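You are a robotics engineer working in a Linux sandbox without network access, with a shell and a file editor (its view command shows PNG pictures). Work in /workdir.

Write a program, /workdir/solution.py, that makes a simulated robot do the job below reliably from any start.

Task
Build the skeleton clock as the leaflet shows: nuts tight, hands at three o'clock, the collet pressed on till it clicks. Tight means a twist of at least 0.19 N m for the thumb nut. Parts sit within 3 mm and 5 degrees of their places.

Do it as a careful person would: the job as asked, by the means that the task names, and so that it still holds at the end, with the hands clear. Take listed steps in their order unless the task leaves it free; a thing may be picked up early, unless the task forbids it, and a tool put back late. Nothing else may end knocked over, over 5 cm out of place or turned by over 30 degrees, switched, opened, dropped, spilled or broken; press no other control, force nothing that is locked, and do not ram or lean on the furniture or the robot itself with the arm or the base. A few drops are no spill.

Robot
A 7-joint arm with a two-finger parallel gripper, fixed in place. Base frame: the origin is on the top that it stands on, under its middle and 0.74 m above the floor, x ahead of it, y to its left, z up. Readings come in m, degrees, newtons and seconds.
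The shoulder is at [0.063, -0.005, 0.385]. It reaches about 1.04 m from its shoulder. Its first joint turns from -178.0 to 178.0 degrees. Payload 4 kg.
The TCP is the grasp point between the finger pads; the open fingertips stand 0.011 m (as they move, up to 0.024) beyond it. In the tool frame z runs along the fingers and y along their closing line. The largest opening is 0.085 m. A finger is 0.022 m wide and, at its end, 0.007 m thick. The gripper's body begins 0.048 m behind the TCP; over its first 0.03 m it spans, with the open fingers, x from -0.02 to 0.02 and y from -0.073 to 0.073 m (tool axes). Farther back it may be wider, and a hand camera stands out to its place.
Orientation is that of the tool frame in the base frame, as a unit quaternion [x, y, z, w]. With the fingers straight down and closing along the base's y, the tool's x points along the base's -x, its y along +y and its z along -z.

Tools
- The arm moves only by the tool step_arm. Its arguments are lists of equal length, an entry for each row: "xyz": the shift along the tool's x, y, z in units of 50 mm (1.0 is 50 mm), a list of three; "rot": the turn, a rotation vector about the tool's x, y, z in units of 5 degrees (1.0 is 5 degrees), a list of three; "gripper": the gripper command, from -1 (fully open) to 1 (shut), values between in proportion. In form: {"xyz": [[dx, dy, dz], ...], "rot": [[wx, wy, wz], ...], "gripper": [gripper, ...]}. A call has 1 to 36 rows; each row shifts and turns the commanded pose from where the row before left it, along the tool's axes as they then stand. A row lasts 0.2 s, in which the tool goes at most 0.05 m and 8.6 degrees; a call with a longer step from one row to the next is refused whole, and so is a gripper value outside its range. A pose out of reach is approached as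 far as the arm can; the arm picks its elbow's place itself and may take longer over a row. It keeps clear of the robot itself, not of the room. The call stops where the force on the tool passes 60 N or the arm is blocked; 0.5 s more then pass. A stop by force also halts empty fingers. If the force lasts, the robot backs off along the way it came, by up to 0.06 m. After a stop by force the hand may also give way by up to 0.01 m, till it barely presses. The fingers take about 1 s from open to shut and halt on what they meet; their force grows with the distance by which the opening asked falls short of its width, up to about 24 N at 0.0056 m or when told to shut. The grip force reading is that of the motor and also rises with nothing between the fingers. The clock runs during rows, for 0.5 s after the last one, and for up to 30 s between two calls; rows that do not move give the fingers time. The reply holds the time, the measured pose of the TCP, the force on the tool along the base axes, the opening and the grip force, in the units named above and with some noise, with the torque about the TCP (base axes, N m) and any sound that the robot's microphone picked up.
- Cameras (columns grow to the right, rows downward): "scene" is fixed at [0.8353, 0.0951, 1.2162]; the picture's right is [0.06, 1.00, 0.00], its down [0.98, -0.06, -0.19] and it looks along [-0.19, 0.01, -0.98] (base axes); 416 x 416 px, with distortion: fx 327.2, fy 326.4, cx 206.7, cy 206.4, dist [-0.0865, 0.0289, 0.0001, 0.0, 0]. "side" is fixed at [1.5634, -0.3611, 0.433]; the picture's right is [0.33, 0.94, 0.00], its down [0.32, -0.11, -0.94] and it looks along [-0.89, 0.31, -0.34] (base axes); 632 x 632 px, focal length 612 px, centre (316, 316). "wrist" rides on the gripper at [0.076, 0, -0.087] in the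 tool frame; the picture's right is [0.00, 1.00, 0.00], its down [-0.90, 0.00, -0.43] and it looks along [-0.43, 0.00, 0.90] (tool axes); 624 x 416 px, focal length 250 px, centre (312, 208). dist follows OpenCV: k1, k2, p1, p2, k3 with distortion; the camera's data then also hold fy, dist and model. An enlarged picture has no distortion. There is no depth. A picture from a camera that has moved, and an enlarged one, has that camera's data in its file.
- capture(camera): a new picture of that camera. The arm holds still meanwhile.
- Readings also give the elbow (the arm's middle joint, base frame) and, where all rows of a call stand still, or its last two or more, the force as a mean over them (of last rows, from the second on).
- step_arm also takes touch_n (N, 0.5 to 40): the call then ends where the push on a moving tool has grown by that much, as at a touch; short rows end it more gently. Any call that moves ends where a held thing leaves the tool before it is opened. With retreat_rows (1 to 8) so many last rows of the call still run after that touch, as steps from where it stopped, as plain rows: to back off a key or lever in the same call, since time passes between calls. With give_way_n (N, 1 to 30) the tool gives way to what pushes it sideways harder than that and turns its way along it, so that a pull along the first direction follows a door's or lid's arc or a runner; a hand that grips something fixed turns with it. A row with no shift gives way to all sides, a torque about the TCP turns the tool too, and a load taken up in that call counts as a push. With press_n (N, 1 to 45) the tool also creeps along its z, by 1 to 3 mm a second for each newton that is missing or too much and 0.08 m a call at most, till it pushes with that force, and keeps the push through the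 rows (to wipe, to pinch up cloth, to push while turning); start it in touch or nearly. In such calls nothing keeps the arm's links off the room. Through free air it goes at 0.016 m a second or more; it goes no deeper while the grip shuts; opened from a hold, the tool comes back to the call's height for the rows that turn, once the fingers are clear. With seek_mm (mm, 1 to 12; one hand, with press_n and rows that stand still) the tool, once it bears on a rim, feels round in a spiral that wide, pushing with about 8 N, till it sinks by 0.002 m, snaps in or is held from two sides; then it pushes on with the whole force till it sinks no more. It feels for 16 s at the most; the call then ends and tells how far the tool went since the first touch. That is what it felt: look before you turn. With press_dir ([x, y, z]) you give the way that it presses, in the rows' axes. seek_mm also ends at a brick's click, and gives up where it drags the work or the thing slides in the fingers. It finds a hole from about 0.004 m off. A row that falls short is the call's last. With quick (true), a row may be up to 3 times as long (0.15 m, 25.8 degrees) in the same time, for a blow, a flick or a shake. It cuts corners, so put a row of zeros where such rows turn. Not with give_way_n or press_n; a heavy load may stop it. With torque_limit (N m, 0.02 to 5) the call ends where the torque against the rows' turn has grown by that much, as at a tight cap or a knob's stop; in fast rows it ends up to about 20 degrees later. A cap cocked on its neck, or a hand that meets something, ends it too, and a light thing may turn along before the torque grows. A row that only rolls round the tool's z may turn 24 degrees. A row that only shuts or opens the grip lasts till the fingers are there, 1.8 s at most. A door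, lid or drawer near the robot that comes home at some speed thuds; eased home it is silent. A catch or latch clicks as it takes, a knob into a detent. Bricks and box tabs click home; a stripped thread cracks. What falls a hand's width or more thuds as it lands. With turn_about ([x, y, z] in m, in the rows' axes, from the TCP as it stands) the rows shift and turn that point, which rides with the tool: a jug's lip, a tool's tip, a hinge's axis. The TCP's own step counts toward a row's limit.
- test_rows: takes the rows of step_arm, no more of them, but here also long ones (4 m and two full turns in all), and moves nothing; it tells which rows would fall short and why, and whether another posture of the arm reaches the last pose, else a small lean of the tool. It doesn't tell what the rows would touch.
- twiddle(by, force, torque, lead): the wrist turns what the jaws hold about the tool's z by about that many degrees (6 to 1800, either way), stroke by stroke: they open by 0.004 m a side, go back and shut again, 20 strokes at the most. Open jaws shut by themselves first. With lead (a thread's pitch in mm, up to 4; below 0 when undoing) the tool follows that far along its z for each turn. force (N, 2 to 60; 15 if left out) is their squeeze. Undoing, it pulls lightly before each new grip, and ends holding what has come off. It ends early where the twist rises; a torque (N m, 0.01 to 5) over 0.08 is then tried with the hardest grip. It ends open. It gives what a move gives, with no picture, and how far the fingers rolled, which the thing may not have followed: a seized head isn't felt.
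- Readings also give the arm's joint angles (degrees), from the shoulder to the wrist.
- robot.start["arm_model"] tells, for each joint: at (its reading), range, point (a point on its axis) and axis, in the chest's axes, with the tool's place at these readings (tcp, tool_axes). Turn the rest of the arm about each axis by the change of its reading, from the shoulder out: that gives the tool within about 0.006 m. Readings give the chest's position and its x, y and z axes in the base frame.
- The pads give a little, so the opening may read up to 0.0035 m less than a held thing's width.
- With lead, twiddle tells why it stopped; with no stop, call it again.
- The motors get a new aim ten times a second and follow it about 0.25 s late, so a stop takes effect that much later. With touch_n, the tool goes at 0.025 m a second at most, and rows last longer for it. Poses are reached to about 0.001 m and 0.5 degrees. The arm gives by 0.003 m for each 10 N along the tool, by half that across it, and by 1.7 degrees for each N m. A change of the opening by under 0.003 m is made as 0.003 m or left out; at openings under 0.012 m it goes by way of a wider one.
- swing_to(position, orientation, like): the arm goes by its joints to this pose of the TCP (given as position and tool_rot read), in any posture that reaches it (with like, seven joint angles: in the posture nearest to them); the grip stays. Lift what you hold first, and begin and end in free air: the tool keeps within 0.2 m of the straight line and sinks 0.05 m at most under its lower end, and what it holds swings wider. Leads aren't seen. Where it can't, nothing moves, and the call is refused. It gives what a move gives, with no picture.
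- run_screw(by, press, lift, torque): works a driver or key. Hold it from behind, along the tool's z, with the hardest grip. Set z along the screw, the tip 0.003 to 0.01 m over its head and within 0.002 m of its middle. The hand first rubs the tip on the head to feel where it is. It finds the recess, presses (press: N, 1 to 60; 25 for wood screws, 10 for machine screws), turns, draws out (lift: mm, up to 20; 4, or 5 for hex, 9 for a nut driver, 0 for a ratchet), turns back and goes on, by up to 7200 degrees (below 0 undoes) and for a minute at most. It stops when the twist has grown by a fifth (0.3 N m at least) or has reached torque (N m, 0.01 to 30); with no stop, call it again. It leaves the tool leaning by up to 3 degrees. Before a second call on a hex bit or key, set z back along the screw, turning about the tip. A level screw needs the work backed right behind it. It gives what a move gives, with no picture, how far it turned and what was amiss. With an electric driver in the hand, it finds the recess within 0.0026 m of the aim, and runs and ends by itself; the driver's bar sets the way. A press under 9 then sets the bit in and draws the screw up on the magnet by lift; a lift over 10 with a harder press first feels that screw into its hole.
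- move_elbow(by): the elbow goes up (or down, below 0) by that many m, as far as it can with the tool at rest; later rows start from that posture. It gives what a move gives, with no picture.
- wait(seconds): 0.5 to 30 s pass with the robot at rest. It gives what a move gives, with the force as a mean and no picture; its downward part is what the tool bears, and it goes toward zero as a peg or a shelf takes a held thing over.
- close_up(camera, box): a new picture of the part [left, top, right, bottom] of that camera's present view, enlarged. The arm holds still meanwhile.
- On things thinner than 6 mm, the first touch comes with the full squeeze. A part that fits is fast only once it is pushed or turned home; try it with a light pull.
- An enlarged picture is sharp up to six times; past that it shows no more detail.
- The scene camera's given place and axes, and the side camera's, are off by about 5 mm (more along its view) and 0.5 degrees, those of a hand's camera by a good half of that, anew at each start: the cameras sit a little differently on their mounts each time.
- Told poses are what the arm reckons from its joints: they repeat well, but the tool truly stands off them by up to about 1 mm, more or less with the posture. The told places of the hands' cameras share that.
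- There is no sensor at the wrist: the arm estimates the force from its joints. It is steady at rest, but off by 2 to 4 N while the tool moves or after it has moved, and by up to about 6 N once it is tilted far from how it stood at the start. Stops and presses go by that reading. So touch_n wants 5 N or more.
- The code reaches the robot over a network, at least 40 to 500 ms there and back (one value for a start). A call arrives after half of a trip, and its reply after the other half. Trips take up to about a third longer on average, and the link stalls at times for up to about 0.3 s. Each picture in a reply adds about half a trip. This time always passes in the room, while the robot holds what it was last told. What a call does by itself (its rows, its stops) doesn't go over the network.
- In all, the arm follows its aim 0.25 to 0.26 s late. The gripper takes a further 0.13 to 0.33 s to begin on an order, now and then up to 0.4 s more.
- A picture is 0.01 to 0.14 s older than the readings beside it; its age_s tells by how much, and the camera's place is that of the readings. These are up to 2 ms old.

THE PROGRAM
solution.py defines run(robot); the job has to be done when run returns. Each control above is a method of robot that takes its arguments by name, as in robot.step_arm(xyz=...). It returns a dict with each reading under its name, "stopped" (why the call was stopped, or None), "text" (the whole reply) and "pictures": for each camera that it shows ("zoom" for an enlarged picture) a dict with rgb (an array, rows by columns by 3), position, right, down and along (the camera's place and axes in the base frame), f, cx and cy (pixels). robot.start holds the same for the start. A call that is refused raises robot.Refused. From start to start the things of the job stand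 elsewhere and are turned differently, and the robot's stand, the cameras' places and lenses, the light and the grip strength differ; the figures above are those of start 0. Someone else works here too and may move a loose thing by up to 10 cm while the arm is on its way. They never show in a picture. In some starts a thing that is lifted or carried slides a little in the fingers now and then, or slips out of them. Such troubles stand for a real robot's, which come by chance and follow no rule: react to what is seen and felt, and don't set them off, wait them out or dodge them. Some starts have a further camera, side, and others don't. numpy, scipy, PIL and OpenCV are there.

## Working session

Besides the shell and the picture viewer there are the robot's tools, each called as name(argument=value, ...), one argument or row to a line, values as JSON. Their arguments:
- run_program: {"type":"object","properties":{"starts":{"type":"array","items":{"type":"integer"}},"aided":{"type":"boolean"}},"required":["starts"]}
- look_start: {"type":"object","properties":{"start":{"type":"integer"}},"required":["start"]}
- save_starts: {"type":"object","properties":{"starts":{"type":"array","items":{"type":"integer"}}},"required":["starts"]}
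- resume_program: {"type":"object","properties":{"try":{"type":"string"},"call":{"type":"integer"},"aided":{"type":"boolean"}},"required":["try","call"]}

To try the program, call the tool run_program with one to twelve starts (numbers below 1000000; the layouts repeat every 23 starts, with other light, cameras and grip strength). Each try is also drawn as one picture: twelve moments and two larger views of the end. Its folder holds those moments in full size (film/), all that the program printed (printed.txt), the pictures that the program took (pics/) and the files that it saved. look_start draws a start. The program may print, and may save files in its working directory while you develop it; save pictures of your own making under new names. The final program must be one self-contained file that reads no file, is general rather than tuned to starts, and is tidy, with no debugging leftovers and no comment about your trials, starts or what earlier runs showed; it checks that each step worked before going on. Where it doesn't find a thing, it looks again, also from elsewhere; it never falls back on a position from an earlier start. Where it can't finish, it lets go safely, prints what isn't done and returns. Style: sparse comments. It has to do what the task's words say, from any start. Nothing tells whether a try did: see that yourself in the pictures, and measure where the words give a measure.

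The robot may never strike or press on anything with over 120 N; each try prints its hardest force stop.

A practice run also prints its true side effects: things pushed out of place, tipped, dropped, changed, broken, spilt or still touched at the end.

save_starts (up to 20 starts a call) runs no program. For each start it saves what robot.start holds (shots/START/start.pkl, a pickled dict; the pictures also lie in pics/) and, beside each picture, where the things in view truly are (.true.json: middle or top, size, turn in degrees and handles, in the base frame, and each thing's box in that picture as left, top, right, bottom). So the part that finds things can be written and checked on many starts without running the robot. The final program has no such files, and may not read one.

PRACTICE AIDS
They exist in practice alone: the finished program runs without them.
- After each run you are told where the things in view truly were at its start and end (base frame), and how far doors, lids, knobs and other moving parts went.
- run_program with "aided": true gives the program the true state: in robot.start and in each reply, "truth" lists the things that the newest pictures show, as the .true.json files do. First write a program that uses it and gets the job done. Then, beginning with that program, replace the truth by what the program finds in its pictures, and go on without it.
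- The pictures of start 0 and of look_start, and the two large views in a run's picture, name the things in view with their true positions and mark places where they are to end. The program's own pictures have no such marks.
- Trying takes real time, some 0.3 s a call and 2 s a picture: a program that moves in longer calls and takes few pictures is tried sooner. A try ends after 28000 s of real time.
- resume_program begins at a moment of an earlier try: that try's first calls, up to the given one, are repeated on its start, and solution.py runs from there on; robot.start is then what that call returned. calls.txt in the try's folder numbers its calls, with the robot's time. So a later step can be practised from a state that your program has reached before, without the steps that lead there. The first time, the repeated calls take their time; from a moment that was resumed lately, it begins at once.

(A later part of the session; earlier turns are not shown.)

```bash
cd /workdir && cat src/c_arm* src/d_plan*
```

```text
# ---------------------------------------------------------------- the arm

SHOULDER, UPPER_ARM, FOREARM, HAND = np.array([60.0, 0, 385]), 421.0, 314.0, 310.0
FOLDED, STRETCHED = 254.0, 723.0
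MOUNT = frame(np.array([[0, 1, 0], [-0.9028, 0, -0.43], [-0.43, 0, 0.9028]]).T, (76.2, 0, -86.5))
OPEN, PAD = 85.0, 11.0


class Setback(Exception):
    """A step did not work out; the job takes it up again."""


class Gone(Setback):
    """A thing is not where it was thought to be."""


class Missing(Exception):
    """A part is nowhere to be seen."""


def tool_at(point, heading, tilt, roll=0.0):
    """The camera's side faces heading; the fingers lean that way by tilt and across it by roll."""
    return at(*point) @ rz(heading) @ rx(180 + roll) @ ry(tilt)


def azimuth(point):
    return bearing(point[:2] - SHOULDER[:2])


def polar(T):
    """A tool pose as azimuth, radius, height, heading from the azimuth, tilt and roll."""
    tilt, roll = np.degrees([np.arctan2(T[2, 0], -T[2, 2]), np.arcsin(np.clip(-T[2, 1], -1, 1))])
    heading = wrap(bearing(T[:2, 1]) + 90 - azimuth(T[:, 3]))
    return np.array([azimuth(T[:, 3]), flat(T[:3, 3] - SHOULDER), T[2, 3], heading, tilt, roll])


def from_polar(turn, radius, height, heading=0.0, tilt=0.0, roll=0.0):
    return tool_at(carry(at(*SHOULDER[:2]) @ rz(turn), (radius, 0, height)), turn + heading, tilt, roll)


def wrist_of(T):
    return T[:3, 3] - HAND * T[:3, 2] - SHOULDER


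def within_reach(T):
    """The pose, lowered or pushed outward as far as the arm's span demands."""
    wrist = wrist_of(T)
    sink = min(0, np.sqrt(max(STRETCHED ** 2 - flat(wrist) ** 2, 0)) - wrist[2])
    push = max(0, np.sqrt(max(FOLDED ** 2 - wrist[2] ** 2, 0)) / flat(wrist) - 1)
    return at(*push * wrist[:2], sink) @ T


def elbow_of(wrist):
    span = norm(wrist)
    rise = np.arccos(np.clip((UPPER_ARM ** 2 + span ** 2 - FOREARM ** 2) / (2 * UPPER_ARM * span), -1, 1))
    slope = np.arcsin(wrist[2] / span) + rise
    return UPPER_ARM * np.r_[np.cos(slope) * wrist[:2] / flat(wrist), np.sin(slope)]


def reachable(T):
    wrist = wrist_of(T)
    if not FOLDED < norm(wrist) < STRETCHED or abs(bearing(wrist)) > 85 or abs(polar(T)[3]) > 155:
        return False
    return (wrist - elbow_of(wrist)) @ T[:3, 2] > FOREARM * np.cos(np.radians(108))


def sidelong(T):
    """How far the fingers lean out of the arm's plane."""
    x, y, _ = wrist_of(T)
    return np.degrees(np.arcsin(np.clip((x * T[1, 2] - y * T[0, 2]) / np.hypot(x, y), -1, 1)))


def forearm_sweep(T):
    """Points where the forearm may be; the elbow swings aside when the fingers lean sidelong."""
    wrist = wrist_of(T)
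    forearm = np.linspace(wrist, elbow_of(wrist), 8)
    return SHOULDER + np.concatenate([carry(rotor(k * sidelong(T) * wrist / norm(wrist)), forearm) for k in (0, 0.7, 1.4)])


def fingertip(width):
    """How far the fingertips stand beyond the TCP."""
    return 11 + np.sqrt(57.15 ** 2 - (width / 2 - 5.35) ** 2) - 43.4


def hand_boxes(narrow, wide):
    """The room that the hand takes at openings from narrow to wide: corners in (x, |y|, z)."""
    a, b, tip = narrow / 2, wide / 2, fingertip(narrow)
    links = np.linspace((b + 32, tip - 37), (max(b + 32, 68), tip - 78), 4)
    return np.array([
        [(-PAD, a, tip - 38), (PAD, b + 8, tip)],
        [(-PAD, a, tip - 38), (PAD, b + 14, tip - 11)],
        [(-20, a, -63), (20, b + 14, tip - 37)],
        *[[(-14, a, -98), (14, y, z)] for y, z in links],
        [(-38, 0, -140), (38, 43, -63)],
        [(-64, 0, -125), (98, 20, -72)],
        [(0, 0, -172), (80, 48, -138)],
        [(-48, 0, -360), (48, 48, -140)]])


@lru_cache(maxsize=None)
def finger_shape(width):
    s = Shape(1.0, None)
    for (x0, y0, z0), (x1, y1, z1) in hand_boxes(width, width)[:-3]:
        for a, b in ((y0, y1), (-y1, -y0)):
            s.block(np.array([(x0, a), (x1, a), (x1, b), (x0, b)]), z0, z1)
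    return s


def gaps(boxes, points):
    """The distance of each point, given in the tool's frame, from the nearest box."""
    q = np.c_[points[:, 0], np.abs(points[:, 1]), points[:, 2]][:, None]
    return norm(np.maximum(np.maximum(boxes[:, 0] - q, q - boxes[:, 1]), 0), axis=2).min(1)


def lowest(boxes, T):
    up = T[2, :3]
    return T[2, 3] + (np.minimum(boxes[:, 0] * up, boxes[:, 1] * up)[:, ::2].sum(1) - abs(up[1]) * boxes[:, 1, 1]).min()


class Arm:
    """The robot, in the frame that its hand camera measures in."""

    def __init__(self, robot):
        self.robot, self.skews, self.seating, self.opening = robot, [], np.eye(4), OPEN
        self.note(robot.start)

    def note(self, reply):
        self.reply = reply
        skew = np.median(self.skews[-9:], axis=0) if self.skews else 0
        self.T = frame(Rotation.from_quat(reply['tool_rot']).as_matrix(), 1000 * np.array(reply['position']) + skew)
        self.aim, self.width, self.push = self.T, 1000 * reply['grip_width'], reply['ft_force'][2]
        return reply

    def rows(self, poses, step=45.0, turn=8.0, rest=0):
        shifts, turns, T = [], [], self.aim
        for goal in poses:
            shift, spin = goal[:3, 3] - T[:3, 3], rotvec(inv(T) @ goal)
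            n = int(max(norm(shift) / step, norm(spin) / turn)) + 1
            for _ in range(n):
                shifts.append((shift @ T[:3, :3] / n / 50).tolist())
                turns.append((spin / n / 5).tolist())
                T = at(*shift / n) @ T @ rotor(spin / n)
        return shifts + [[0.0] * 3] * rest, turns + [[0.0] * 3] * rest

    def move(self, *poses, step=45.0, turn=8.0, rest=0, **guard):
        """Goes through the poses in straight lines; gives the reason if it was stopped."""
        shifts, turns = self.rows(poses, step, turn, rest)
        for i in range(0, len(shifts), 36):
            grip = [1 - 2 * self.opening / OPEN] * len(shifts[i:i + 36])
            self.note(self.robot.step_arm(xyz=shifts[i:i + 36], rot=turns[i:i + 36], gripper=grip, **guard))
            if self.reply['stopped']:
                return self.reply['stopped']
        if max(self.miss(poses[-1])) < 2.5:
            self.aim = midway(self.T, poses[-1])

    def shift(self, x=0.0, y=0.0, z=0.0, **how):
        return self.move(at(x, y, z) @ self.aim, **how)

    def miss(self, goal):
        return norm(goal[:3, 3] - self.T[:3, 3]), norm(rotvec(inv(self.T) @ goal))

    def settle(self, goal, within=0.5):
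        for _ in range(3):
            distance, angle = self.miss(goal)
            if distance < within and angle < 0.35:
                break
            self.move(goal, step=15, rest=2)

    def lower(self, depth, step=4.0):
        """Goes down till it bears on something; tells whether it does."""
        goal, idle = self.aim[2, 3] - depth, self.push
        for _ in range(4):
            height = self.T[2, 3]
            if not self.shift(z=goal - self.aim[2, 3], step=step, rest=2, touch_n=8):
                break
            if self.push > idle + 4 or self.T[2, 3] > height - 0.7:
                return True
        return self.push > idle + 2.5

    def straighten(self):
        """Raises the elbow where it has drifted aside."""
        if abs(self.reply['joint angles'][2]) > 30:
            self.note(self.robot.move_elbow(by=0.2))

    @property
    def flipped(self):
        return abs(self.reply['joint angles'][4]) > 100

    def unwind(self, T):
        """Takes up the arm's usual posture at a pose in free air."""
        self.note(self.robot.move_elbow(by=0.2))
        if max(self.miss(T)) > 5 or np.abs(self.reply['joint angles'])[[2, 4, 6]].max() > 45:
            usual = [float(azimuth(T[:, 3])), 35, 0, 60, 0, 85, 0]
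            self.note(self.robot.swing_to(position=(T[:3, 3] / 1000).tolist(), like=usual,
                                          orientation=Rotation.from_matrix(T[:3, :3]).as_quat().tolist()))

    def seek(self):
        """Feels round for a pin's way into the held thing."""
        self.shift(rest=3, press_n=8, seek_mm=4, press_dir=(-self.T[2, :3]).tolist())

    def press(self, force):
        """Pushes along the fingers; tells whether something clicked."""
        self.shift(rest=8, press_n=force)
        return any(sound in str(self.reply.get('heard')) for sound in ('click', 'snap'))

    def twiddle(self, angle, torque):
        """Screws a nut on; tells whether the twist rose to that torque."""
        self.note(self.robot.twiddle(by=angle, force=15, torque=torque, lead=1.0))
        self.opening = self.width
        return 'torque asked' in (self.reply['stopped'] or '')

    def grip(self, opening):
        self.opening = opening
        self.shift()

    def look(self, point=None, half=None):
        """A picture from the hand, enlarged to show about half mm around point."""
        box = np.array([0, 0, 624, 416])
        if point is not None:
            view = Picture(np.zeros((1, 1, 3)), 250, (312, 208), self.T @ MOUNT)
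            size = np.clip(half * view.f / max(view.depth(point), 30), 42, 208) * np.array([1.5, 1])
            middle = np.clip(view.project(point), size, box[2:] - size)
            box = np.round(np.r_[middle - size, middle + size])
        picture = Picture.taken(self.robot.close_up(camera='wrist', box=[int(v) for v in box])['pictures']['zoom'])
        self.T = picture.T @ inv(MOUNT)
        self.skews.append(self.T[:3, 3] - 1000 * np.array(self.reply['position']))
        picture.T = picture.T @ self.seating
        picture.blockers = [(finger_shape(round(self.width)), self.T)]
        return picture

    def overview(self):
        tiles = []
        for u, v in 136 * np.indices((3, 3)).reshape(2, -1).T:
            reply = self.robot.close_up(camera='scene', box=[int(u), int(v), int(u) + 144, int(v) + 144])
            tiles.append(Picture.taken(reply['pictures']['zoom']))
        return stitched(tiles)


# ---------------------------------------------------------------- planning

# A place to pinch: its middle, its width, how far the fingers may pass it, the normal of its faces if flat.
Hold = namedtuple('Hold', 'point width depth normal', defaults=[None])
HUB = Hold((0, 0, 40), 12, 10)
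BOSS = [Hold((0, 0, 6.3), 14, 4.5), Hold((0, 0, 8.3), 14, 3), Hold((0, 0, 5), 10, 4.5, UP)]
HOLDS = {
    'pillar': [Hold((0, 0, 36), 15.8, 14), Hold((0, 0, 42), 15.8, 7), Hold((0, 0, 24), 48, 6, UP)],
    'nut': [Hold((0, 0, 7), 24.8, 4.5), Hold((0, 0, 5.9), 11.7, 7, UP)],
    'collet': [Hold((0, 0, 6.6), 13.8, 4.5), Hold((0, 0, 4), 13.8, 4.5), Hold((0, 0, 6.6), COLLET_TOP, 4.5, UP)],
    'barrel': [HUB, Hold((0, 0, 15.3), 71.4, 7)], 'copper gear': [HUB, Hold((0, 0, 22), 61.4, 7)],
    'brass gear': [HUB, Hold((0, 0, 27), 51.4, 7)], 'escape gear': [HUB, Hold((0, 0, 32), 43, 7)],
    'anchor': [HUB, Hold((0, 0, 16), 12, 10)], 'bell': [Hold((0, 0, 24.5), 14, 3), Hold((0, 0, 4), 51.4, 3)],
    'hour hand': BOSS, 'minute hand': BOSS, 'plate': [Hold((0, -22, 2), 12, 4.5, (1, 0, 0))],
    'ring': [Hold((0, -22.7, 8.5), 6, 4.5, (1, 0, 0)), *[Hold((x, 0, 8.5), 6, 4.5, (0, 1, 0)) for x in (-23, 23)]],
}
PLAY = 7.0
DEPTHS = [(11, 14), (11, 10), (11, 7), (11, 4.5), (8, 6), (8, 4.5), (11, 3), (6, 4.5), (8, 3), (5, 3), (4, 2), (11, 0.5)]
MOST_TILT = {'nut': 3, 'plate': 27, 'ring': 27}
OVERHANG = {'plate': 10, 'collet': 7.5, 'nut': 6}  # how far the fingers may reach below a thing that they put down


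@lru_cache(maxsize=None)
def bulk(name):
    shape = SHAPES[name]
    _, first = np.unique(np.floor(shape.cloud[:, :3] / (1.6 * shape.pitch)), axis=0, return_index=True)
    return shape.cloud[first, :3]


def stand_points():
    plate = np.mgrid[0:134:7, -128:223:7, 68:101:16].reshape(3, -1).T
    column = [circle(30) * 55 + (60, 0, z) for z in range(100, 440, 15)]
    foot = [circle(100) * 125 + (0, 0, z) for z in range(0, 68, 10)]
    return np.concatenate([plate, *column, *foot])


class Thing:
    def __init__(self, name, T, doubt=5.0):
        self.name, self.shape, self.T, self.doubt = name, SHAPES[name], T, doubt
        self.fitted, self.moved, self.trouble = False, False, 0

    @property
    def middle(self):
        return carry(self.T, self.shape.middle)

    @property
    def points(self):
        return carry(self.T, bulk(self.name))

    def obstacle(self, snug):
        """Its points, and the margin to keep from them; in a snug place the leaflet's edges may be brushed."""
        if self.name == 'tray':
            return (self.points - 0.5 * UP, 0.0) if snug else (self.points - 2.5 * UP, 2.0)
        if self.name == 'leaflet' and snug:
            return self.middle + 0.96 * (self.points - self.middle), 0.0
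        return self.points, 0.0 if snug else self.doubt + 4 * (self.name == 'leaflet')


def clearance(places, thing):
    return flat(places[:, None] - thing.points[::3]).min(1)


class Room:
    """What the hand has to keep clear of."""
    STAND = stand_points()

    def __init__(self, things=(), bumps=(), snug=False):
        self.parts = [(self.STAND, 4.0)] + [(bump, 1.0) for bump in bumps] + [t.obstacle(snug) for t in things]
        self.balls = np.array([(*p.mean(0), norm(p - p.mean(0), axis=1).max() + margin) for p, margin in self.parts])
        self.tall, self.snug = [t.points[t.points[:, 2] > 120] for t in things if t.name == 'leaflet'], snug

    def crowding(self, T, boxes, least=0.7, easy=8.0):
        """A cost for nearness to things, infinite where the hand comes nearer than least."""
        back, cost = inv(T), 0.0
        low, high = boxes[:, 0].min(0), boxes[:, 1].max(0)
        low[1] = -high[1]
        for i in np.nonzero(gaps(boxes, carry(back, self.balls[:, :3])) < self.balls[:, 3] + easy)[0]:
            points, margin = carry(back, self.parts[i][0]), self.parts[i][1]
            points = points[((points > low - easy - margin) & (points < high + easy + margin)).all(1)]
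            gap = gaps(boxes, points).min(initial=1e3) - margin
            if gap < least:
                return np.inf
            cost += max(0, easy - gap) ** 2 / 8
        if wrist_of(T)[2] < -60 and any(cdist(points, forearm_sweep(T)).min() < 55 for points in self.tall):
            return np.inf
        return cost

    def clear(self, T, boxes, least):
        return self.crowding(T, boxes, least, least) < np.inf

    def in_sight(self, eye, point):
        ray = eye - point
        for points, _ in self.parts:
            along = (points - point) @ ray / (ray @ ray)
            if ((norm(points - point - np.outer(along, ray), axis=1) < 14) & (along > 0.25) & (along < 1)).any():
                return False
        return True

    def route(self, start, goal, boxes, wound):
        """Poses from start, with the wrist wound that far, to goal: up, across as low as is clear, and down."""
        def column(end, height):
            """Where to go up or down, so as to miss the stand's overhang."""
            for out in (0, 15, 30, 50, 80):
                foot = end + (0, out, 0, 0, 0, 0)
                if all(stand.clear(from_polar(*foot[:2], z, *foot[3:]), boxes, 0.5) for z in np.linspace(end[2], height, 6)):
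                    return foot
            return end

        stand, ends = Room(), (polar(start), polar(goal))
        ends[0][3] = wound + wrap(ends[0][3] - wound)
        least = 75 if flat(goal[:, 3] - start[:, 3]) > 160 else 18
        for height in max(start[2, 3], goal[2, 3]) + np.array([0, 20, 45, 75, 110, 150, 200, 260]):
            a, b = (column(end, height) for end in ends)
            change = np.abs(b - a) * (np.radians(max(a[1], b[1])), 1, 0, 5, 5, 5)
            n = int(max(norm(change[:2]), norm(change[3:])) / 38) + 1
            across = [within_reach(from_polar(*c[:2], height, *c[3:])) for c in np.linspace(a, b, n + 1)]
            if all(lowest(boxes, T) > least and self.clear(T, boxes, 10) for T in across[1:-1]):
                if all(self.clear(T, boxes, 0.5) for T in (across[0], across[-1])):
                    break
        way_out, way_in = ([from_polar(*foot)] if foot[1] > end[1] else [] for foot, end in zip((a, b), ends))
        return way_out + across + way_in + [goal]


def squared(held, hold):
    """The pose in the tool that a thing takes once the fingers have shut on it."""
    axis = held[:3, :3] @ (UP if hold.normal is None else hold.normal)
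    aligned = axis * ((1, 0, 1) if hold.normal is None else (0, 1, 0))
    point = carry(held, hold.point)
    turn = Rotation.align_vectors([aligned], [axis])[0].as_matrix()
    return frame(turn, point * (1, 0, 1)) @ at(*-point) @ held


class Grasp:
    """A tool pose at a thing, with the thing's pose in the tool and where it is to go."""

    def __init__(self, thing, hold, tool):
        self.thing, self.hold, self.tool, self.held = thing, hold, tool, inv(tool) @ thing.T
        span = hold.width + 2 * hold.depth * np.tan(np.radians(norm(rotvec(squared(self.held, hold) @ inv(self.held)))))
        self.opening = float(np.clip(span + PLAY, 14, OPEN))
        self.boxes = hand_boxes(min(span + 2.2, OPEN), self.opening + 1)
        self.origin, self.tries, self.doubted = thing.T, 0, False
        self.cost = self.goal = self.aside = None

    def retreat(self, gap):
        """The way back along the fingers till their tips are that far short of the thing."""
        points = carry(self.held, bulk(self.thing.name))
        return at(z=points[np.abs(points[:, 0]) < 25, 2].min() - gap - fingertip(self.hold.width))


def awkwardness(T):
    heading, tilt, roll = polar(T)[3:]
    crouch = max(0, 400 - norm(wrist_of(T))) * max(0, tilt) / 1500
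    return (heading / 50) ** 2 + abs(tilt) / 8 + (sidelong(T) / 15) ** 2 + abs(roll) + crouch


def pinches(thing, hold, floor, heading, tilt, roll):
    """The grasps from that direction that are clear of the thing's other pieces and of the floor, the deepest first."""
    for across, depth in DEPTHS:
        if depth <= hold.depth and (across == PAD or tilt):
            offset = at((PAD - across) * np.sign(tilt), 0, depth - fingertip(hold.width))
            grasp = Grasp(thing, hold, tool_at(carry(thing.T, hold.point), heading, tilt, roll) @ offset)
            if not (reachable(grasp.tool) and reachable(at(z=22) @ grasp.tool)):
                break
            if lowest(grasp.boxes, grasp.tool) > floor + 1.4:
                if gaps(grasp.boxes, carry(grasp.held, bulk(thing.name))).min() > 0.5:
                    grasp.cost = 0.5 * (PAD - across) + 6 * (1 - depth / hold.depth)
                    grasp.held = squared(grasp.held, hold)
                    yield grasp


def headings(thing, hold, roll):
    """The headings from which the hold can be pinched with that roll."""
    if hold.normal is not None:
        normal = thing.T[:3, :3] @ hold.normal
        return [bearing(normal) + a for a in (-90, 90) if abs(normal[2]) < 0.5 and abs(roll) < 10]
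    if 12 < lean(thing.T) < 168:
        return [bearing(thing.T[:2, 2]) + a for a in (0, 180) if abs(roll) < 10]
    tippable = thing.name == 'pillar' and thing.points[:, 2].min() < 4 and abs(roll) > 10
    return [azimuth(thing.middle) + a for a in range(-150, 151, 15) if tippable or not roll]


def grasps(thing, room, tilt, roll):
    floor = min(thing.points[:, 2].min(), TRAY_TOP + 1) if thing.name == 'plate' else thing.points[:, 2].min()
    for rank, hold in enumerate(HOLDS[thing.name]):
        if rank and lean(thing.T) < 12 and thing.name not in ('ring', 'pillar') and not room.snug:
            break
        for heading in headings(thing, hold, roll):
            for grasp in islice(pinches(thing, hold, floor, heading, tilt, roll), None if room.snug else 1):
                grasp.cost += 3 * rank + awkwardness(grasp.tool) + room.crowding(grasp.tool, grasp.boxes)
                passing = at(z=22) @ grasp.tool, at(z=50) @ grasp.tool, grasp.tool @ grasp.retreat(25)
                if grasp.cost < np.inf and all(room.clear(T, grasp.boxes, 0.7) for T in passing):
                    yield grasp
                    break


def seats(pose, grasp):
    """The poses that will do for the held thing at its seat."""
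    return [pose @ rz(a) for a in range(0, 360, 360 if grasp.thing.shape.period == 360 else 15)]


def rests(spots, slant, grasp):
    """Poses in which the held thing rests on one of the spots, leaning by slant, or else as it lay."""
    across, poses = grasp.held[1, :3] * (1, 1, 0), []
    if slant is None:
        attitudes = [frame(grasp.origin[:3, :3])]
    else:
        attitudes = [rotor(a * across / norm(across)) for a in {slant, -slant} if norm(across) > 0.5]
    for T in attitudes:
        T = rz(-90 - bearing((T @ inv(grasp.held))[:2, 1])) @ T @ at(*-grasp.thing.shape.middle)
        T = at(z=-carry(T, bulk(grasp.thing.name))[:, 2].min()) @ T
        if (T @ inv(grasp.held))[2, 2] < -0.4:
            poses += [at(*spot) @ rz(azimuth(spot) + a) @ T for spot in spots for a in range(-90, 91, 30)]
    return poses


def best_goal(grasp, goals, room, most_tilt):
    """The cost and the pose of the handiest of these goals; a lying thing is best left with its top outward."""
    def askew(goal):
        return (12 < lean(goal) < 168) * abs(wrap(bearing(goal[:2, 2]) - azimuth(goal[:, 3]))) / 6

    best, back = (np.inf, None), inv(grasp.held)
    goals = [goal for goal in goals if 180 - lean(goal @ back) <= most_tilt]
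    for cost, i in sorted((awkwardness(goal @ back) + askew(goal), i) for i, goal in enumerate(goals)):
        T = goals[i] @ back
        if cost > best[0]:
            break
        floor = carry(goals[i], bulk(grasp.thing.name))[:, 2].min() - OVERHANG.get(grasp.thing.name, 0)
        if reachable(T) and reachable(at(z=70) @ T) and lowest(grasp.boxes, T) > floor + 0.7:
            best = min(best, (cost + room.crowding(T, grasp.boxes), goals[i]), key=itemgetter(0))
    return best


def plan(thing, poses, ways, room, now):
    """The handiest grasp for any of the ways, each (goals, most tilt, cost of the steps that follow)."""
    @lru_cache(maxsize=None)
    def options(tilt, roll):
        found = [grasp for T in poses for grasp in grasps(Thing(thing.name, T), room, tilt, roll)]
        for grasp in found:
            grasp.cost += abs(polar(grasp.tool)[3] - polar(now)[3]) / 60
        return sorted(found, key=lambda grasp: grasp.cost)[:None if thing.shape.period == 360 else 4 * len(poses)]

    slants = product(range(-50, 66, 5), (0, -5, 5, -9, 9, -22, 22, -29, 29))
    slants = sorted((abs(tilt) / (4 if lean(thing.T) < 12 else 8) + abs(roll), tilt, roll) for tilt, roll in slants)
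    least, best = np.inf, None
    for (goals, most_tilt, detour), (bound, tilt, roll) in product(ways, slants):
        for grasp in options(tilt, roll) if detour + bound < least else ():
            if detour + grasp.cost < least:
                cost, goal = best_goal(grasp, goals(grasp), room, most_tilt)
                if detour + grasp.cost + cost < least:
                    least, best, grasp.goal, grasp.aside = detour + grasp.cost + cost, grasp, goal, detour > 0
    if best:
        thing.T, best.thing, best.cost = best.origin, thing, least
    return best
```

```bash
cd /workdir && cat src/e_bench*
```

```text
# ---------------------------------------------------------------- finding things

# A step of the leaflet: the part, its seat on the slate, and the top of the pins that it goes over.
Step = namedtuple('Step', 'name seat top')
STEPS = [
    *[Step('pillar', at(*spot, SLATE_TOP), 79) for spot in STUDS],
    Step('barrel', at(*BARREL, SLATE_TOP), 77),
    Step('copper gear', at(*CENTRE, SLATE_TOP), 108),
    Step('brass gear', at(*THIRD, SLATE_TOP), 71),
    Step('escape gear', at(*ESCAPE, SLATE_TOP), 71),
    Step('anchor', at(*ANCHOR, SLATE_TOP + 1), 71),
    Step('plate', at(z=PLATE_TOP - 4), 108),
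    Step('bell', at(*POST, 36), 68),
    *[Step('nut', at(*spot, PLATE_TOP), 79) for spot in STUDS],
    Step('ring', at(z=PLATE_TOP + 0.5), 108),
    Step('hour hand', at(z=78.8) @ rz(-90), 108),
    Step('minute hand', at(z=88.5), 108),
    Step('collet', at(z=98.8), 108),
]
KIT = Counter([step.name for step in STEPS] + ['slate', 'leaflet', 'tray', 'tray'])
LOOKALIKES = [('pillar', 'nut', 'collet'), ('barrel', 'copper gear', 'brass gear'),
              ('anchor', 'hour hand', 'minute hand'), ('escape gear', 'bell'), ('plate',), ('ring',)]
TINTED, SMALL = sum(LOOKALIKES[:3], ()), sum(LOOKALIKES[:4], ())


def lookalikes(name):
    return next(group for group in LOOKALIKES if name in group)


def parallax(point, A, B):
    a, b = A[:3, 3] - point, B[:3, 3] - point
    return np.degrees(np.arctan2(norm(np.cross(a, b)), a @ b))


class Bench:
    """Keeps track of what lies where, and moves the hand among it."""

    def __init__(self, robot):
        self.arm, self.things, self.bumps, self.mirages, self.hints = Arm(robot), [], [], [], []
        self.slate = self.grasp = self.drift = self.spots = None
        self.surveys = 0

    def room(self, without=None, snug=False):
        return Room([t for t in self.things if t is not without], self.bumps, snug)

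    def named(self, name):
        return [t for t in self.things if t.name == name and not t.fitted]

    @property
    def missing(self):
        return list((KIT - Counter(t.name for t in self.things)).elements())

    def support(self, point):
        for thing, low, high, top in ([(self.slate, (-75, -99), (75, 150), SLATE_TOP)] * bool(self.slate) +
                                      [(tray, -TRAY, TRAY, TRAY_TOP) for tray in self.named('tray')]):
            place = carry(inv(thing.T), point)[:2]
            if (place > low).all() and (place < high).all():
                return top
        return 0.0

    def floors(self, thing):
        """The heights that the thing may be lying on."""
        heights = {round(thing.points[:, 2].min(), 1)}
        if thing.name == 'plate':
            heights |= {0, PLATE_REST}
        elif self.support(thing.middle) == SLATE_TOP and thing.doubt > 4:
            heights |= {SLATE_TOP} | {round(t.T[2, 3] + t.shape.painted[:, 2].max()) for t in self.things
                                      if t.fitted and t.name in ('plate', 'ring')}
        return heights

    def in_front(self, point):
        """Whether that is on the work's side of the leaflet; behind it the room is unknown."""
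        return all(carry(inv(leaflet.T), point)[1] < 60 for leaflet in self.named('leaflet'))

    def boxes(self):
        boxes = hand_boxes(0, max(self.arm.width, self.arm.opening))
        if self.grasp:
            points = carry(self.grasp.held, bulk(self.grasp.thing.name))
            points[:, 1] = np.abs(points[:, 1])
            boxes = np.r_[boxes, [[points.min(0) * (1, 0, 1), points.max(0)]]]
        return boxes

    def check_grip(self):
        if self.grasp and self.arm.width < 2:
            thing, place, self.grasp = self.grasp.thing, self.arm.T[:3, 3], None
            thing.T, thing.doubt = at(*place[:2], self.support(place)) @ at(*-thing.shape.middle * (1, 1, 0)), 15.0
            self.arm.opening = 40
            raise Setback(f'the {thing.name} slipped out')

    def head_for(self, goal):
        arm = self.arm
        arm.straighten()
        route = self.room(self.grasp and self.grasp.thing).route(arm.aim, goal, self.boxes(), arm.reply['joint angles'][6])
        stopped = arm.move(*route, step=40, rest=3)
        self.check_grip()
        return not stopped and max(arm.miss(goal)) < 3.5

    def travel(self, goal):
        if self.arm.flipped or not self.head_for(goal):
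            aloft = from_polar(np.clip(azimuth(self.arm.T[:, 3]), -50, 50), 540, 380)
            self.head_for(aloft)
            if self.arm.T[2, 3] > 300:
                self.arm.unwind(aloft)
            if not self.head_for(goal):
                raise Setback('the arm did not get there')

    def look(self, point=None, half=None):
        picture = self.arm.look(point, half)
        if self.grasp:
            self.grasp.thing.T = self.arm.T @ self.grasp.held
        near = self.arm.T[:3, 3] if point is None else point
        picture.blockers += [(t.shape, t.T) for t in self.things if t.doubt <= 1 and t.name not in ('tray', 'leaflet')
                             and norm(t.middle - near) < t.shape.radius + 90]
        return picture

    def view(self, point, half, distance=100, unlike=None):
        """A picture of what lies around point, from another direction than that of the camera unlike."""
        def cost(T):
            return awkwardness(T) + self.arm.miss(T)[1] / 40 + self.arm.miss(T)[0] / 200 + norm(T[:3, 3] - point) / 15

        self.arm.opening = self.arm.opening if self.grasp else 60
        room, boxes = self.room(self.grasp and self.grasp.thing), self.boxes()
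        poses = [tool_at(point, azimuth(point) + heading, tilt) @ at(-15, side, -distance - more)
                 for heading in range(-90, 91, 30) for tilt in (-15, 0, 15, 30, 45)
                 for side in (-85, 85) for more in (0, 40, 90, 150)]
        for T in sorted(poses, key=cost):
            if unlike is None or parallax(point, T @ MOUNT, unlike) > 28:
                if reachable(T) and lowest(boxes, T) > 40 and room.clear(T, boxes, 10):
                    if room.in_sight((T @ MOUNT)[:3, 3], point):
                        self.travel(T)
                        return self.look(point, half)
        raise Gone('there is no place to look from')

    # -- from afar

    def gather(self, picture, names, centre, radius, surplus, fallen=False):
        """Looks for those things of the named kinds that are not accounted for."""
        missing = [name for name in self.missing if name in names]
        cells = (busy_cells if fallen else grid_cells)(picture, missing, centre, radius)
        for _, name, T in discover(picture, missing, cells, surplus, fallen):
            thing = Thing(name, T)
            height = self.support(thing.middle) if name in HOLDS else 0
            height = PLATE_REST if name == 'plate' and height == TRAY_TOP else height
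            height += thing.middle[2] - thing.points[:, 2].min()
            thing.T = at(*picture.meet(picture.project(thing.middle), height) - thing.middle) @ T
            self.things.append(thing)

    def gather_rest(self, picture, names, centre, radius):
        """Looks for plain steel and for what has fallen over, wherever the hand is not in the way."""
        from_hand = picture.depth(self.arm.T[:3, 3]) < 200
        for low, high in hand_boxes(0, self.arm.width)[:-3] if from_hand else self.boxes():
            for side in (-1, 1):
                corners = np.array(list(product(*zip(low - 4, high + 4)))) * (1, side, 1)
                picture.claim_hull(carry(self.arm.T, corners))
        self.gather(picture, names, centre, radius, -0.1, fallen=True)

    def survey(self):
        """Takes stock with the fixed camera, the arm drawn back."""
        self.travel(from_polar((np.clip(azimuth(self.arm.T[:, 3]), -40, 40), -55, 55)[self.surveys % 3], 240, 450))
        self.surveys += 1
        picture = self.arm.overview()
        if self.drift is not None:
            picture.T = self.drift @ picture.T
        for thing in list(self.things):
            settled = thing.fitted or thing.name not in KIT or thing is self.slate and thing.doubt < 5
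            if not settled and not (self.grasp and thing is self.grasp.thing):
                score, T = search(picture, thing.shape, [thing.T], 25)[0]
                if score < 0.8 * plain(thing.name) or flat(T[:, 3] - thing.T[:, 3]) > 12:
                    self.things.remove(thing)
        self.claim(picture, [t for t in self.things if t.name in ('leaflet', 'slate')])
        self.gather(picture, ['slate', 'leaflet'], (450, 0), 700, 0.05)
        if self.slate not in self.things:
            self.adopt_slate(picture)
        table, within = table_mask(picture, self.slate.T)
        picture.blank(~within)
        bare, middle = picture.copy(), self.slate.middle
        bare.blank(picture.claimed)
        self.claim(bare, self.named('tray'))
        self.gather(bare, ['tray'], middle, 500, 0)
        parts = [t for t in self.things + self.mirages if t.name in HOLDS]
        self.claim(picture, parts)
        self.gather(picture, ['plate', 'ring'], middle, 650, 0.1)
        for plate in self.named('plate'):
            if self.support(plate.middle) == TRAY_TOP and not self.named('rack'):
                self.things.append(Thing('rack', plate.T @ at(z=-PLATE_REST)))
        self.claim(picture, self.named('rack'))
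        self.gather(picture, TINTED, middle, 700, 0.05)
        picture.claim_hull(Room.STAND)
        self.gather_rest(picture, SMALL, middle, 700)
        self.hints = [spot for spot, _ in busy_spots(picture, middle, 700)]
        self.chart(picture, table)

    def adopt_slate(self, picture):
        if not self.named('slate'):
            self.things += [self.slate] * bool(self.slate)
            raise Setback('the slate is not in view')
        found = self.named('slate')[0]
        found.T = register([picture], found.shape, found.T, None)[0]
        if self.slate:
            self.move_clock(found.T @ inv(self.slate.T))
        self.slate = found

    @staticmethod
    def claim(picture, things):
        for thing in things:
            picture.claim(thing.shape, thing.T)

    def chart(self, picture, table):
        """Notes places to put things down, each with the radius that is free around it."""
        grid = np.array([from_polar(a, r, 0)[:3, 3] for r in range(300, 621, 20) for a in np.arange(-120, 121, 1200 / r)])
        free = picture.value(cv2.distanceTransform(np.uint8(table), cv2.DIST_L2, 3), grid) * picture.depth(grid) / picture.f
        for tray in self.named('tray'):
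            inset = (TRAY - np.abs(carry(inv(tray.T), grid)[:, :2])).min(1)
            grid[inset > 0, 2], free[inset > 0] = TRAY_TOP, inset[inset > 0]
        for thing in self.things:
            if thing.name != 'tray':
                free = np.minimum(free, clearance(grid, thing) - 25 * (lean(thing.T) > 7))
        free = np.minimum(free, flat(grid[:, None] - Room.STAND[::9]).min(1) - 110)
        self.spots = np.c_[grid, free][(free > 12) & [self.in_front(spot) for spot in grid]]

    def free_spots(self, thing):
        spots, free = self.spots[:, :3], self.spots[:, 3]
        for other in self.things:
            if other is not thing and other.name != 'tray':
                free = np.minimum(free, clearance(spots, other))
        spare, chosen = free - flat(bulk(thing.name) - thing.shape.middle).max(), []
        for i in np.argsort(flat(spots - thing.middle) / 30 + 2 * spots[:, 2] - np.minimum(spare, 30)):
            if spare[i] > 8 and len(chosen) < 7 and all(norm(spots[i] - spot) > 30 + 20 * len(chosen) for spot in chosen):
                chosen.append(spots[i])
        return chosen

    def scan(self, point, name, radius):
        """Looks for a missing part around point with the hand's camera."""
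        point = np.r_[point[:2], 0]
        picture = self.view(point, radius + 35, radius + 60)
        self.claim(picture, [t for t in self.things + self.mirages if t.name not in ('slate', 'tray')])
        self.gather_rest(picture, [name], point, radius)

    def looks(self, name):
        """The ways to look for a missing part, the likeliest first."""
        for mirage in [t for t in self.mirages if t.name == name][-1:]:
            yield partial(self.scan, mirage.middle, name, 130)
        for forget in (False, False, True):
            if forget:
                self.mirages.clear()
            yield self.survey
            for other in [t for t in self.things if t.name in lookalikes(name) and t.doubt > 1.5]:
                yield partial(self.identify, other)
            for spot in sorted(filter(self.in_front, self.hints), key=lambda spot: flat(spot - self.slate.middle)):
                yield partial(self.things.append, Thing(name, at(*spot[:2], self.support(spot)), 10.0))
        for radius, step in ((480, 28), (720, 19), (270, 45)):
            for turn in step * np.array([0, 1, -1, 2, -2]):
                spot = from_polar(azimuth(self.slate.middle) + turn, radius, 0)[:3, 3]
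                if self.in_front(spot):
                    yield partial(self.scan, spot, name, 170)

    def find(self, name, seat):
        """A loose part of that kind, near the seat if there are several, and close pictures of it."""
        looks = self.looks(name)
        for _ in range(50):
            if self.named(name):
                thing = min(self.named(name), key=lambda t: flat(t.middle - seat) * (1 + t.trouble))
                thing.trouble += 1
                try:
                    return thing, self.identify(thing)
                except Setback as setback:
                    if thing.name == name:
                        self.things.remove(thing)
                        self.mirages += [thing] * isinstance(setback, Gone)
            if name in self.missing:
                with suppress(Setback):
                    next(looks, lambda: None)()
        raise Missing(f'no loose {name} is to be found')

    # -- the slate

    @property
    def landmark(self):
        """The piece of the clock that shows best where it stands."""
        return next((t for t in self.things if t.name == 'plate' and t.fitted), self.slate)

    def move_clock(self, shift):
        for thing in self.things:
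            if thing.fitted or thing is self.slate:
                thing.T = shift @ thing.T

    def clock_stays(self, picture, T):
        here, nearby = (search(picture, self.landmark.shape, [T], reach, 0.4)[0][0] for reach in (2, 40))
        return here > 0.4 and nearby < here + 0.15

    def calibrate(self):
        """Measures where the clock stands, and how the camera sits on the hand, from several sides."""
        mark, arm, pictures = self.landmark, self.arm, []
        middle = carry(self.slate.T, (0, 30, 40))
        for heading, tilt, side in ((0, 0, 100), (-65, 0, 0), (0, 14, 0), (65, 0, 0), (0, 0, -100), (0, -12, 0)):
            T = tool_at(middle, azimuth(middle) + heading, tilt) @ at(-35, side, -165)
            while not self.room(self.grasp and self.grasp.thing).clear(T, self.boxes(), 15):
                T = at(z=20) @ T
            if reachable(T):
                self.travel(T)
                pictures.append(self.look(middle, 150))
        mount = freedom((3,) * 3, (0.2,) * 3) if self.drift is None else None
        T, correction = register(pictures, mark.shape, mark.T, mount)
        for picture in pictures:
            picture.T = picture.T @ correction
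        if sum(self.clock_stays(picture, T) for picture in pictures) < len(pictures) - 1:
            self.slate.doubt = 5.0
            self.survey()
            raise Setback('the slate has moved')
        guess = mark.middle
        self.move_clock(T @ inv(mark.T))
        arm.seating, self.slate.doubt = arm.seating @ correction, 0.0
        if self.drift is None:
            self.drift = at(*(mark.middle - guess)[:2])
            self.spots[:, :3] = carry(self.drift, self.spots[:, :3])
            for thing in self.things:
                if thing is not mark:
                    thing.T = self.drift @ thing.T

    # -- from close by

    def refresh(self, picture, thing):
        """Brings the loose things around this one up to date."""
        for other in sorted(self.things, key=lambda t: -t.shape.radius):
            near = norm(other.middle - thing.middle) < other.shape.radius + 70
            if near and other.doubt > 1 and other not in (thing, self.slate):
                coarse = min(1, 2.5 / other.shape.grain)
                T = search(picture, other.shape, [other.T], 12, coarse)[0][1]
                T = fit([picture], other.shape, T, FLAT, other.shape.grain * coarse, 0.5)
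                if rate([picture], other.shape, T) > plain(other.name):
                    other.T, other.doubt = T, 1.0

    def identify(self, thing):
        """Settles from close by what the thing is and how it lies; gives the pictures."""
        def glance(pictures, name, T):
            return credit(pictures, name, T) / plain(name)

        def best(judge, options):
            return max(((judge(pictures, name, T) + 0.03 * (name == thing.name), name, T) for name, T in options), key=itemgetter(0))

        spots, reach = [(*thing.middle[:2], z) for z in self.floors(thing)], 18 + max(thing.doubt, 4)
        thing.doubt, half = max(thing.doubt, 5.0), max(75, thing.shape.radius + 30)
        pictures = [self.view(thing.middle, half, 100 + thing.shape.radius / 3)]
        self.refresh(pictures[0], thing)
        options = [(name, upright_near(pictures[0], SHAPES[name], spot, reach)) for name in lookalikes(thing.name) for spot in spots]
        score, name, T = best(glance, options)
        doubtful = score < 1.3 or name == thing.name and (lean(thing.T) > 7 or thing.moved or name == 'collet')
        if doubtful and name in SMALL:
            options += [(kind, T) for kind in {name, thing.name} for spot in spots
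                        for T in fallen_near(pictures[0], SHAPES[kind], spot, reach)]
            score, name, T = best(glance, options)
        if score > 0.8 and (doubtful or lean(T) > 7 or self.support(thing.middle) == SLATE_TOP):
            options = [option for option in options if glance(pictures, *option) > 0.6 * score]
            pictures.append(self.view(carry(T, SHAPES[name].middle), half, unlike=pictures[0].T))
            score, name, T = best(merit, [(kind, triangulate(pictures, SHAPES[kind], T)) for kind, T in options])
        if score < 1:
            raise Gone(f'the {thing.name} is not where it was')
        thing.T, thing.doubt = T, 1.5
        if name != thing.name:
            self.rename(thing, name)
            raise Setback(f'that is the {name}')
        return pictures

    def rename(self, thing, name):
        """Gives the thing its true name; another that bore it wrongly takes the old one."""
        doubtful = [other for other in self.named(name) if other.doubt > 1]
        if sum(other.name == name for other in self.things) >= KIT[name] and doubtful:
            self.things.remove(doubtful[-1])
            self.things.append(Thing(thing.name, doubtful[-1].T))
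        thing.name, thing.shape = name, SHAPES[name]
```

```bash
cd /workdir && cat src/f_job* src/z_run*
```

```text
# ---------------------------------------------------------------- the job

MISREADINGS = (ValueError, IndexError, cv2.error)
LANDING = {'nut': 6.0, 'collet': 1.5}


class Job(Bench):
    ATTEMPTS = 14

    def offset(self, thing, step):
        return inv(self.slate.T @ step.seat) @ thing.T

    def on_pin(self, thing, step):
        offset = self.offset(thing, step)
        return flat(offset[:, 3]) < 2.2 and lean(offset) < 5 and -4 < offset[2, 3] < 8

    def seated(self, thing, step):
        offset = self.offset(thing, step)
        turned = thing.shape.period == 360 and abs(yaw(offset)) > 3.5
        return self.on_pin(thing, step) and abs(offset[2, 3]) < 2.8 and not turned

    # -- picking up

    def choose_grasp(self, thing, step):
        """A grasp that takes the thing to its seat, or else to a place where it can be taken better."""
        poses = [thing.T]
        if thing.name == 'pillar' and lean(thing.T) > 45:
            poses.append(thing.T @ at(z=48) @ rx(180))
        aside = partial(rests, self.free_spots(thing))
        ways = [(partial(seats, self.slate.T @ step.seat), MOST_TILT.get(thing.name, 36), 0), (partial(aside, 0), 66, 25)]
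        ways += [(partial(aside, slant), 66, 50) for slant in (70, 90, 105) if lean(thing.T) > max(100, slant + 20)]
        ways += [(partial(aside, None), 66, 100)]
        for snug in (False, True):
            grasp = plan(thing, poses, ways, self.room(thing, snug), self.arm.T)
            if grasp:
                return grasp
        self.bumps.clear()
        raise Setback(f'no way to take the {thing.name}')

    def examine(self, thing, step, pictures):
        """Takes a last look from where the fingers set out; gives the grasp."""
        grasp = self.choose_grasp(thing, step)
        above = grasp.tool @ grasp.retreat(25)
        if all(parallax(thing.middle, picture.T, above @ MOUNT) < 18 for picture in pictures):
            pictures.append(self.view(thing.middle, thing.shape.radius + 30, unlike=above @ MOUNT))
        self.arm.opening = min(grasp.opening + 13, OPEN)
        self.travel(above)
        pictures.append(self.look(thing.middle, thing.shape.radius + 18))
        T = triangulate(pictures, thing.shape, thing.T)
        if merit(pictures, thing.name, T) < 1:
            raise Setback(f'the views of the {thing.name} disagree')
        thing.T, thing.doubt = T, 0.3
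        return self.choose_grasp(thing, step)

    def take(self, grasp):
        arm, thing = self.arm, grasp.thing
        near = grasp.tool @ grasp.retreat(6)
        if arm.miss(near)[1] > 20:
            self.travel(grasp.tool @ grasp.retreat(25))
        arm.opening = grasp.opening
        arm.move(near, step=20, rest=2)
        arm.settle(near, 0.6)
        if arm.move(grasp.tool, step=5, rest=1, touch_n=9) and arm.miss(grasp.tool)[0] > 2:
            self.bumps.append(carry(arm.T, [(0, y * (arm.width / 2 + 3), fingertip(arm.width)) for y in (-1, 1)]))
            arm.move(near, step=15)
            raise Setback(f'the fingers met something beside the {thing.name}')
        arm.settle(grasp.tool, 0.7)
        arm.grip(0)
        if not grasp.hold.width - 5 < arm.width < grasp.hold.width + 2.5:
            arm.grip(max(grasp.opening, min(arm.width + PLAY, OPEN)))
            arm.move(near, step=15)
            raise Setback(f'the fingers missed the {thing.name}')
        grasp.held = squared(inv(arm.T) @ thing.T, grasp.hold)
        self.grasp = grasp

    def lift(self):
        thing = self.grasp.thing
        if lean(thing.T) < 7 and thing.name != 'plate' and self.support(thing.middle) == TRAY_TOP and not thing.moved:
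            self.things.append(Thing('peg', levelled(thing.T), 0.5))
        thing.moved = True
        self.arm.shift(z=22, step=8)
        self.check_grip()

    def look_at_held(self):
        shape = self.grasp.thing.shape
        return self.look(carry(self.arm.T @ self.grasp.held, shape.middle), shape.radius + 20)

    def gauge(self, picture):
        """Measures how the held thing sits between the fingers; tells whether that is plain."""
        grasp, arm, shape = self.grasp, self.arm, self.grasp.thing.shape
        point, down = carry(grasp.held, grasp.hold.point), -arm.T[2, :3] * (1, 0, 1)

        def slid(slide, pivot, roll):
            return arm.T @ at(*point + slide * down) @ ry(pivot) @ rx(roll) @ at(*-point) @ grasp.held

        ways = [(slide, pivot, 0) for slide in range(-4, 15, 2) for pivot in range(-20, 21, 4)]
        if grasp.hold.normal is not None:
            ways += [(0, pivot, roll) for pivot in range(-12, 13, 4) for roll in range(-40, 41, 4)]
        coarse = picture.scaled(arm.T[:3, 3], 1.0)
        ways.sort(key=lambda way: -likeness(coarse, shape, slid(*way), 0).max())
        T = fit([picture], shape, slid(0, 0, 0), freedom((0.5, 0.5, 1.0), (0.7, 3, 1), arm.T), 0.8)
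        steady = norm(carry(T, shape.middle) - carry(slid(0, 0, 0), shape.middle)) < 1.5
        options = [(rate([picture], shape, T) * (1.2 if steady else 1.04), T)]
        for way in ways[:3]:
            free = freedom((1, 0.5, 2), (4 if way[2] else 0.7, 5, 1), arm.T)
            T = fit([picture], shape, slid(*way), free, 1.2)
            options.append((rate([picture], shape, T), T))
        score, T = max(options, key=itemgetter(0))
        grasp.thing.T, grasp.held = T, inv(arm.T) @ T
        return score > 0.7 * plain(grasp.thing.name)

    # -- putting down

    def release(self):
        grasp, arm = self.grasp, self.arm
        self.check_grip()
        grasp.thing.T, grasp.thing.doubt, self.grasp = arm.T @ grasp.held, 1.5, None
        if arm.opening < grasp.opening:
            arm.grip(grasp.opening)
        arm.move(arm.aim @ grasp.retreat(25), step=12, rest=2)

    def set_down(self):
        """Stands the held thing on a free spot, or else back where it came from."""
        grasp, arm, thing = self.grasp, self.arm, self.grasp.thing
        if grasp.goal is None:
            spots = self.free_spots(thing)
            for goals in [rests(spots, slant, grasp) for slant in (0, 70, 90, None)]:
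                if grasp.goal is None:
                    grasp.goal = best_goal(grasp, goals, self.room(thing), 66)[1]
        goal, grasp.goal = grasp.origin if grasp.goal is None else grasp.goal, None
        self.travel(at(z=35) @ goal @ inv(grasp.held))
        self.gauge(self.look_at_held())
        tool = goal @ inv(grasp.held)
        if self.room(thing).clear(tool, grasp.boxes, 0.05) and reachable(tool):
            arm.settle(at(z=25) @ tool, 0.7)
        bears = arm.lower(55)
        self.check_grip()
        thing.T = arm.T @ grasp.held
        if not bears or thing.T[2, 3] > goal[2, 3] + 10 and grasp.tries < 4:
            grasp.tries += 1
            self.spots = self.spots[flat(self.spots - np.r_[thing.middle, 0]) > 40]
            raise Setback(f'no rest for the {thing.name} here')
        self.release()

    def align(self, step):
        """Brings the held thing just over its pins; tells whether it can go down there."""
        grasp, arm, thing = self.grasp, self.arm, self.grasp.thing
        spin = rz(yaw(inv(self.slate.T @ step.seat) @ grasp.goal))

        def hover(height):
            return self.slate.T @ at(z=height - step.seat[2, 3]) @ step.seat @ spin @ inv(grasp.held)

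        def fits():
            T = hover(step.seat[2, 3])
            upright = 180 - lean(T) < MOST_TILT.get(thing.name, 36) + 4
            return upright and reachable(T) and self.room(thing).clear(T, hand_boxes(arm.width, grasp.opening), 0.05)

        self.travel(hover(130))
        high = self.look()
        if not grasp.doubted and not self.clock_stays(high, self.landmark.T):
            grasp.doubted, self.slate.doubt = True, 1.0
            raise Setback('the slate seems to have moved')
        if not (self.gauge(high) and fits()):
            return False
        arm.move(hover(130), hover(step.top + 6), step=15, rest=3)
        self.check_grip()
        if not (self.gauge(self.look_at_held()) and fits()):
            return False
        arm.settle(hover(step.top + 3))
        return True

    def insert(self, step):
        """Lowers the held thing down its pins as far as it goes by itself."""
        grasp, arm, thing = self.grasp, self.arm, self.grasp.thing
        rest = LANDING.get(thing.name, 0)

        def left():
            self.check_grip()
            return (inv(self.slate.T @ step.seat) @ arm.T @ grasp.held)[:3, 3] - rest * UP

        for _ in range(3):
            if flat(left()) > 6:
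                break
            arm.lower(left()[2] + 1.5)
            if left()[2] < 2:
                return
            arm.seek()
        grasp.tries, self.slate.doubt = grasp.tries + 1, 1.0
        arm.shift(z=max(step.top + 8 - step.seat[2, 3] - rest - left()[2], 0), step=10)
        raise Setback(f'the {thing.name} did not go down')

    def tighten(self):
        """Runs the nut down its thread till the twist rises, then turns it tight; tells whether it did."""
        arm, tight = self.arm, False
        for _ in range(5):
            arm.straighten()
            tight = arm.twiddle(1800, 0.25)
            if tight or arm.reply['stopped']:
                break
        return tight and arm.twiddle(45, 0.32) or tight

    def press(self, thing):
        """Presses the collet on with the shut fingertips; tells whether it clicked."""
        arm = self.arm
        top = carry(thing.T, (0, 0, COLLET_TOP))
        arm.opening = 0
        above = tool_at(top + (fingertip(0) + 6) * UP, azimuth(top) + polar(arm.T)[3], 0)
        self.travel(above)
        arm.settle(above)
        arm.lower(14, step=2)
        clicked = any(arm.press(force) for force in (16, 26, 36))
        arm.opening = 40
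        arm.shift(z=30, step=12, rest=2)
        return clicked

    def confirm(self, thing, step):
        """Looks whether the thing sits at its place."""
        thing.doubt = 1.5
        picture = self.look(thing.middle, thing.shape.radius + 20)
        seat = self.slate.T @ step.seat @ rz(yaw(self.offset(thing, step)))
        options = []
        for T, trust in ((thing.T, 1.08), (seat, 1.04), (at(z=7) @ seat, 0.95)):
            T = fit([picture], thing.shape, T, freedom((0.4, 0.4, 0.15), (0.5, 0.5, 5)), 0.8)
            options.append((trust * rate([picture], thing.shape, T), T))
        score, thing.T = max(options, key=itemgetter(0))
        return score > 0.9 * plain(thing.name) and self.seated(thing, step)

    def fasten(self, thing, step):
        """Finishes a part that is on its pin, lets go, and tells whether the step is done."""
        fast = self.tighten() if thing.name == 'nut' else True
        if self.grasp:
            self.release()
        if thing.name == 'collet':
            fast = self.press(thing) or thing.trouble > 1
        if self.confirm(thing, step) and fast:
            thing.fitted, thing.doubt = True, 0.3
        else:
            self.slate.doubt = 1.0
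        return thing.fitted

    # -- the steps

    def advance(self, step):
        """Makes one go at a step; tells whether it is done."""
        if self.slate is None or self.spots is None:
            self.survey()
        if self.slate.doubt:
            self.calibrate()
        if self.grasp is None:
            if self.missing and self.surveys < 2:
                self.survey()
            thing, pictures = self.find(step.name, carry(self.slate.T, step.seat[:3, 3]))
            if self.seated(thing, step) and thing.name not in LANDING:
                thing.fitted, thing.doubt = True, 0.3
                return True
            if thing.name == 'collet' and self.on_pin(thing, step):
                return self.fasten(thing, step)
            self.take(self.examine(thing, step, pictures))
            if thing.name == 'nut' and self.on_pin(thing, step):
                return self.fasten(thing, step)
            self.lift()
        grasp = self.grasp
        if not grasp.aside and (grasp.tries > 1 or not self.align(step)):
            grasp.aside, grasp.goal = True, None
        if grasp.aside:
            self.set_down()
            grasp.thing.trouble = 0
            return False
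        self.insert(step)
        return self.fasten(grasp.thing, step)

    def carry_out(self, step):
        self.bumps.clear()
        for _ in range(self.ATTEMPTS):
            try:
                if self.advance(step):
                    return True
            except (Setback, self.arm.robot.Refused, *MISREADINGS):
                pass
            except Missing:
                break
        return False

    def stand_back(self):
        for _ in range(5):
            with suppress(Setback, self.arm.robot.Refused):
                if self.grasp:
                    self.grasp.goal = None
                    self.set_down()
                self.travel(from_polar(azimuth(self.arm.T[:, 3]), 330, 380))
                return


def run(robot):
    job = Job(robot)
    left = list(dropwhile(job.carry_out, STEPS))
    job.stand_back()
    if left:
        print('Not done:', ', '.join(step.name for step in left))
```

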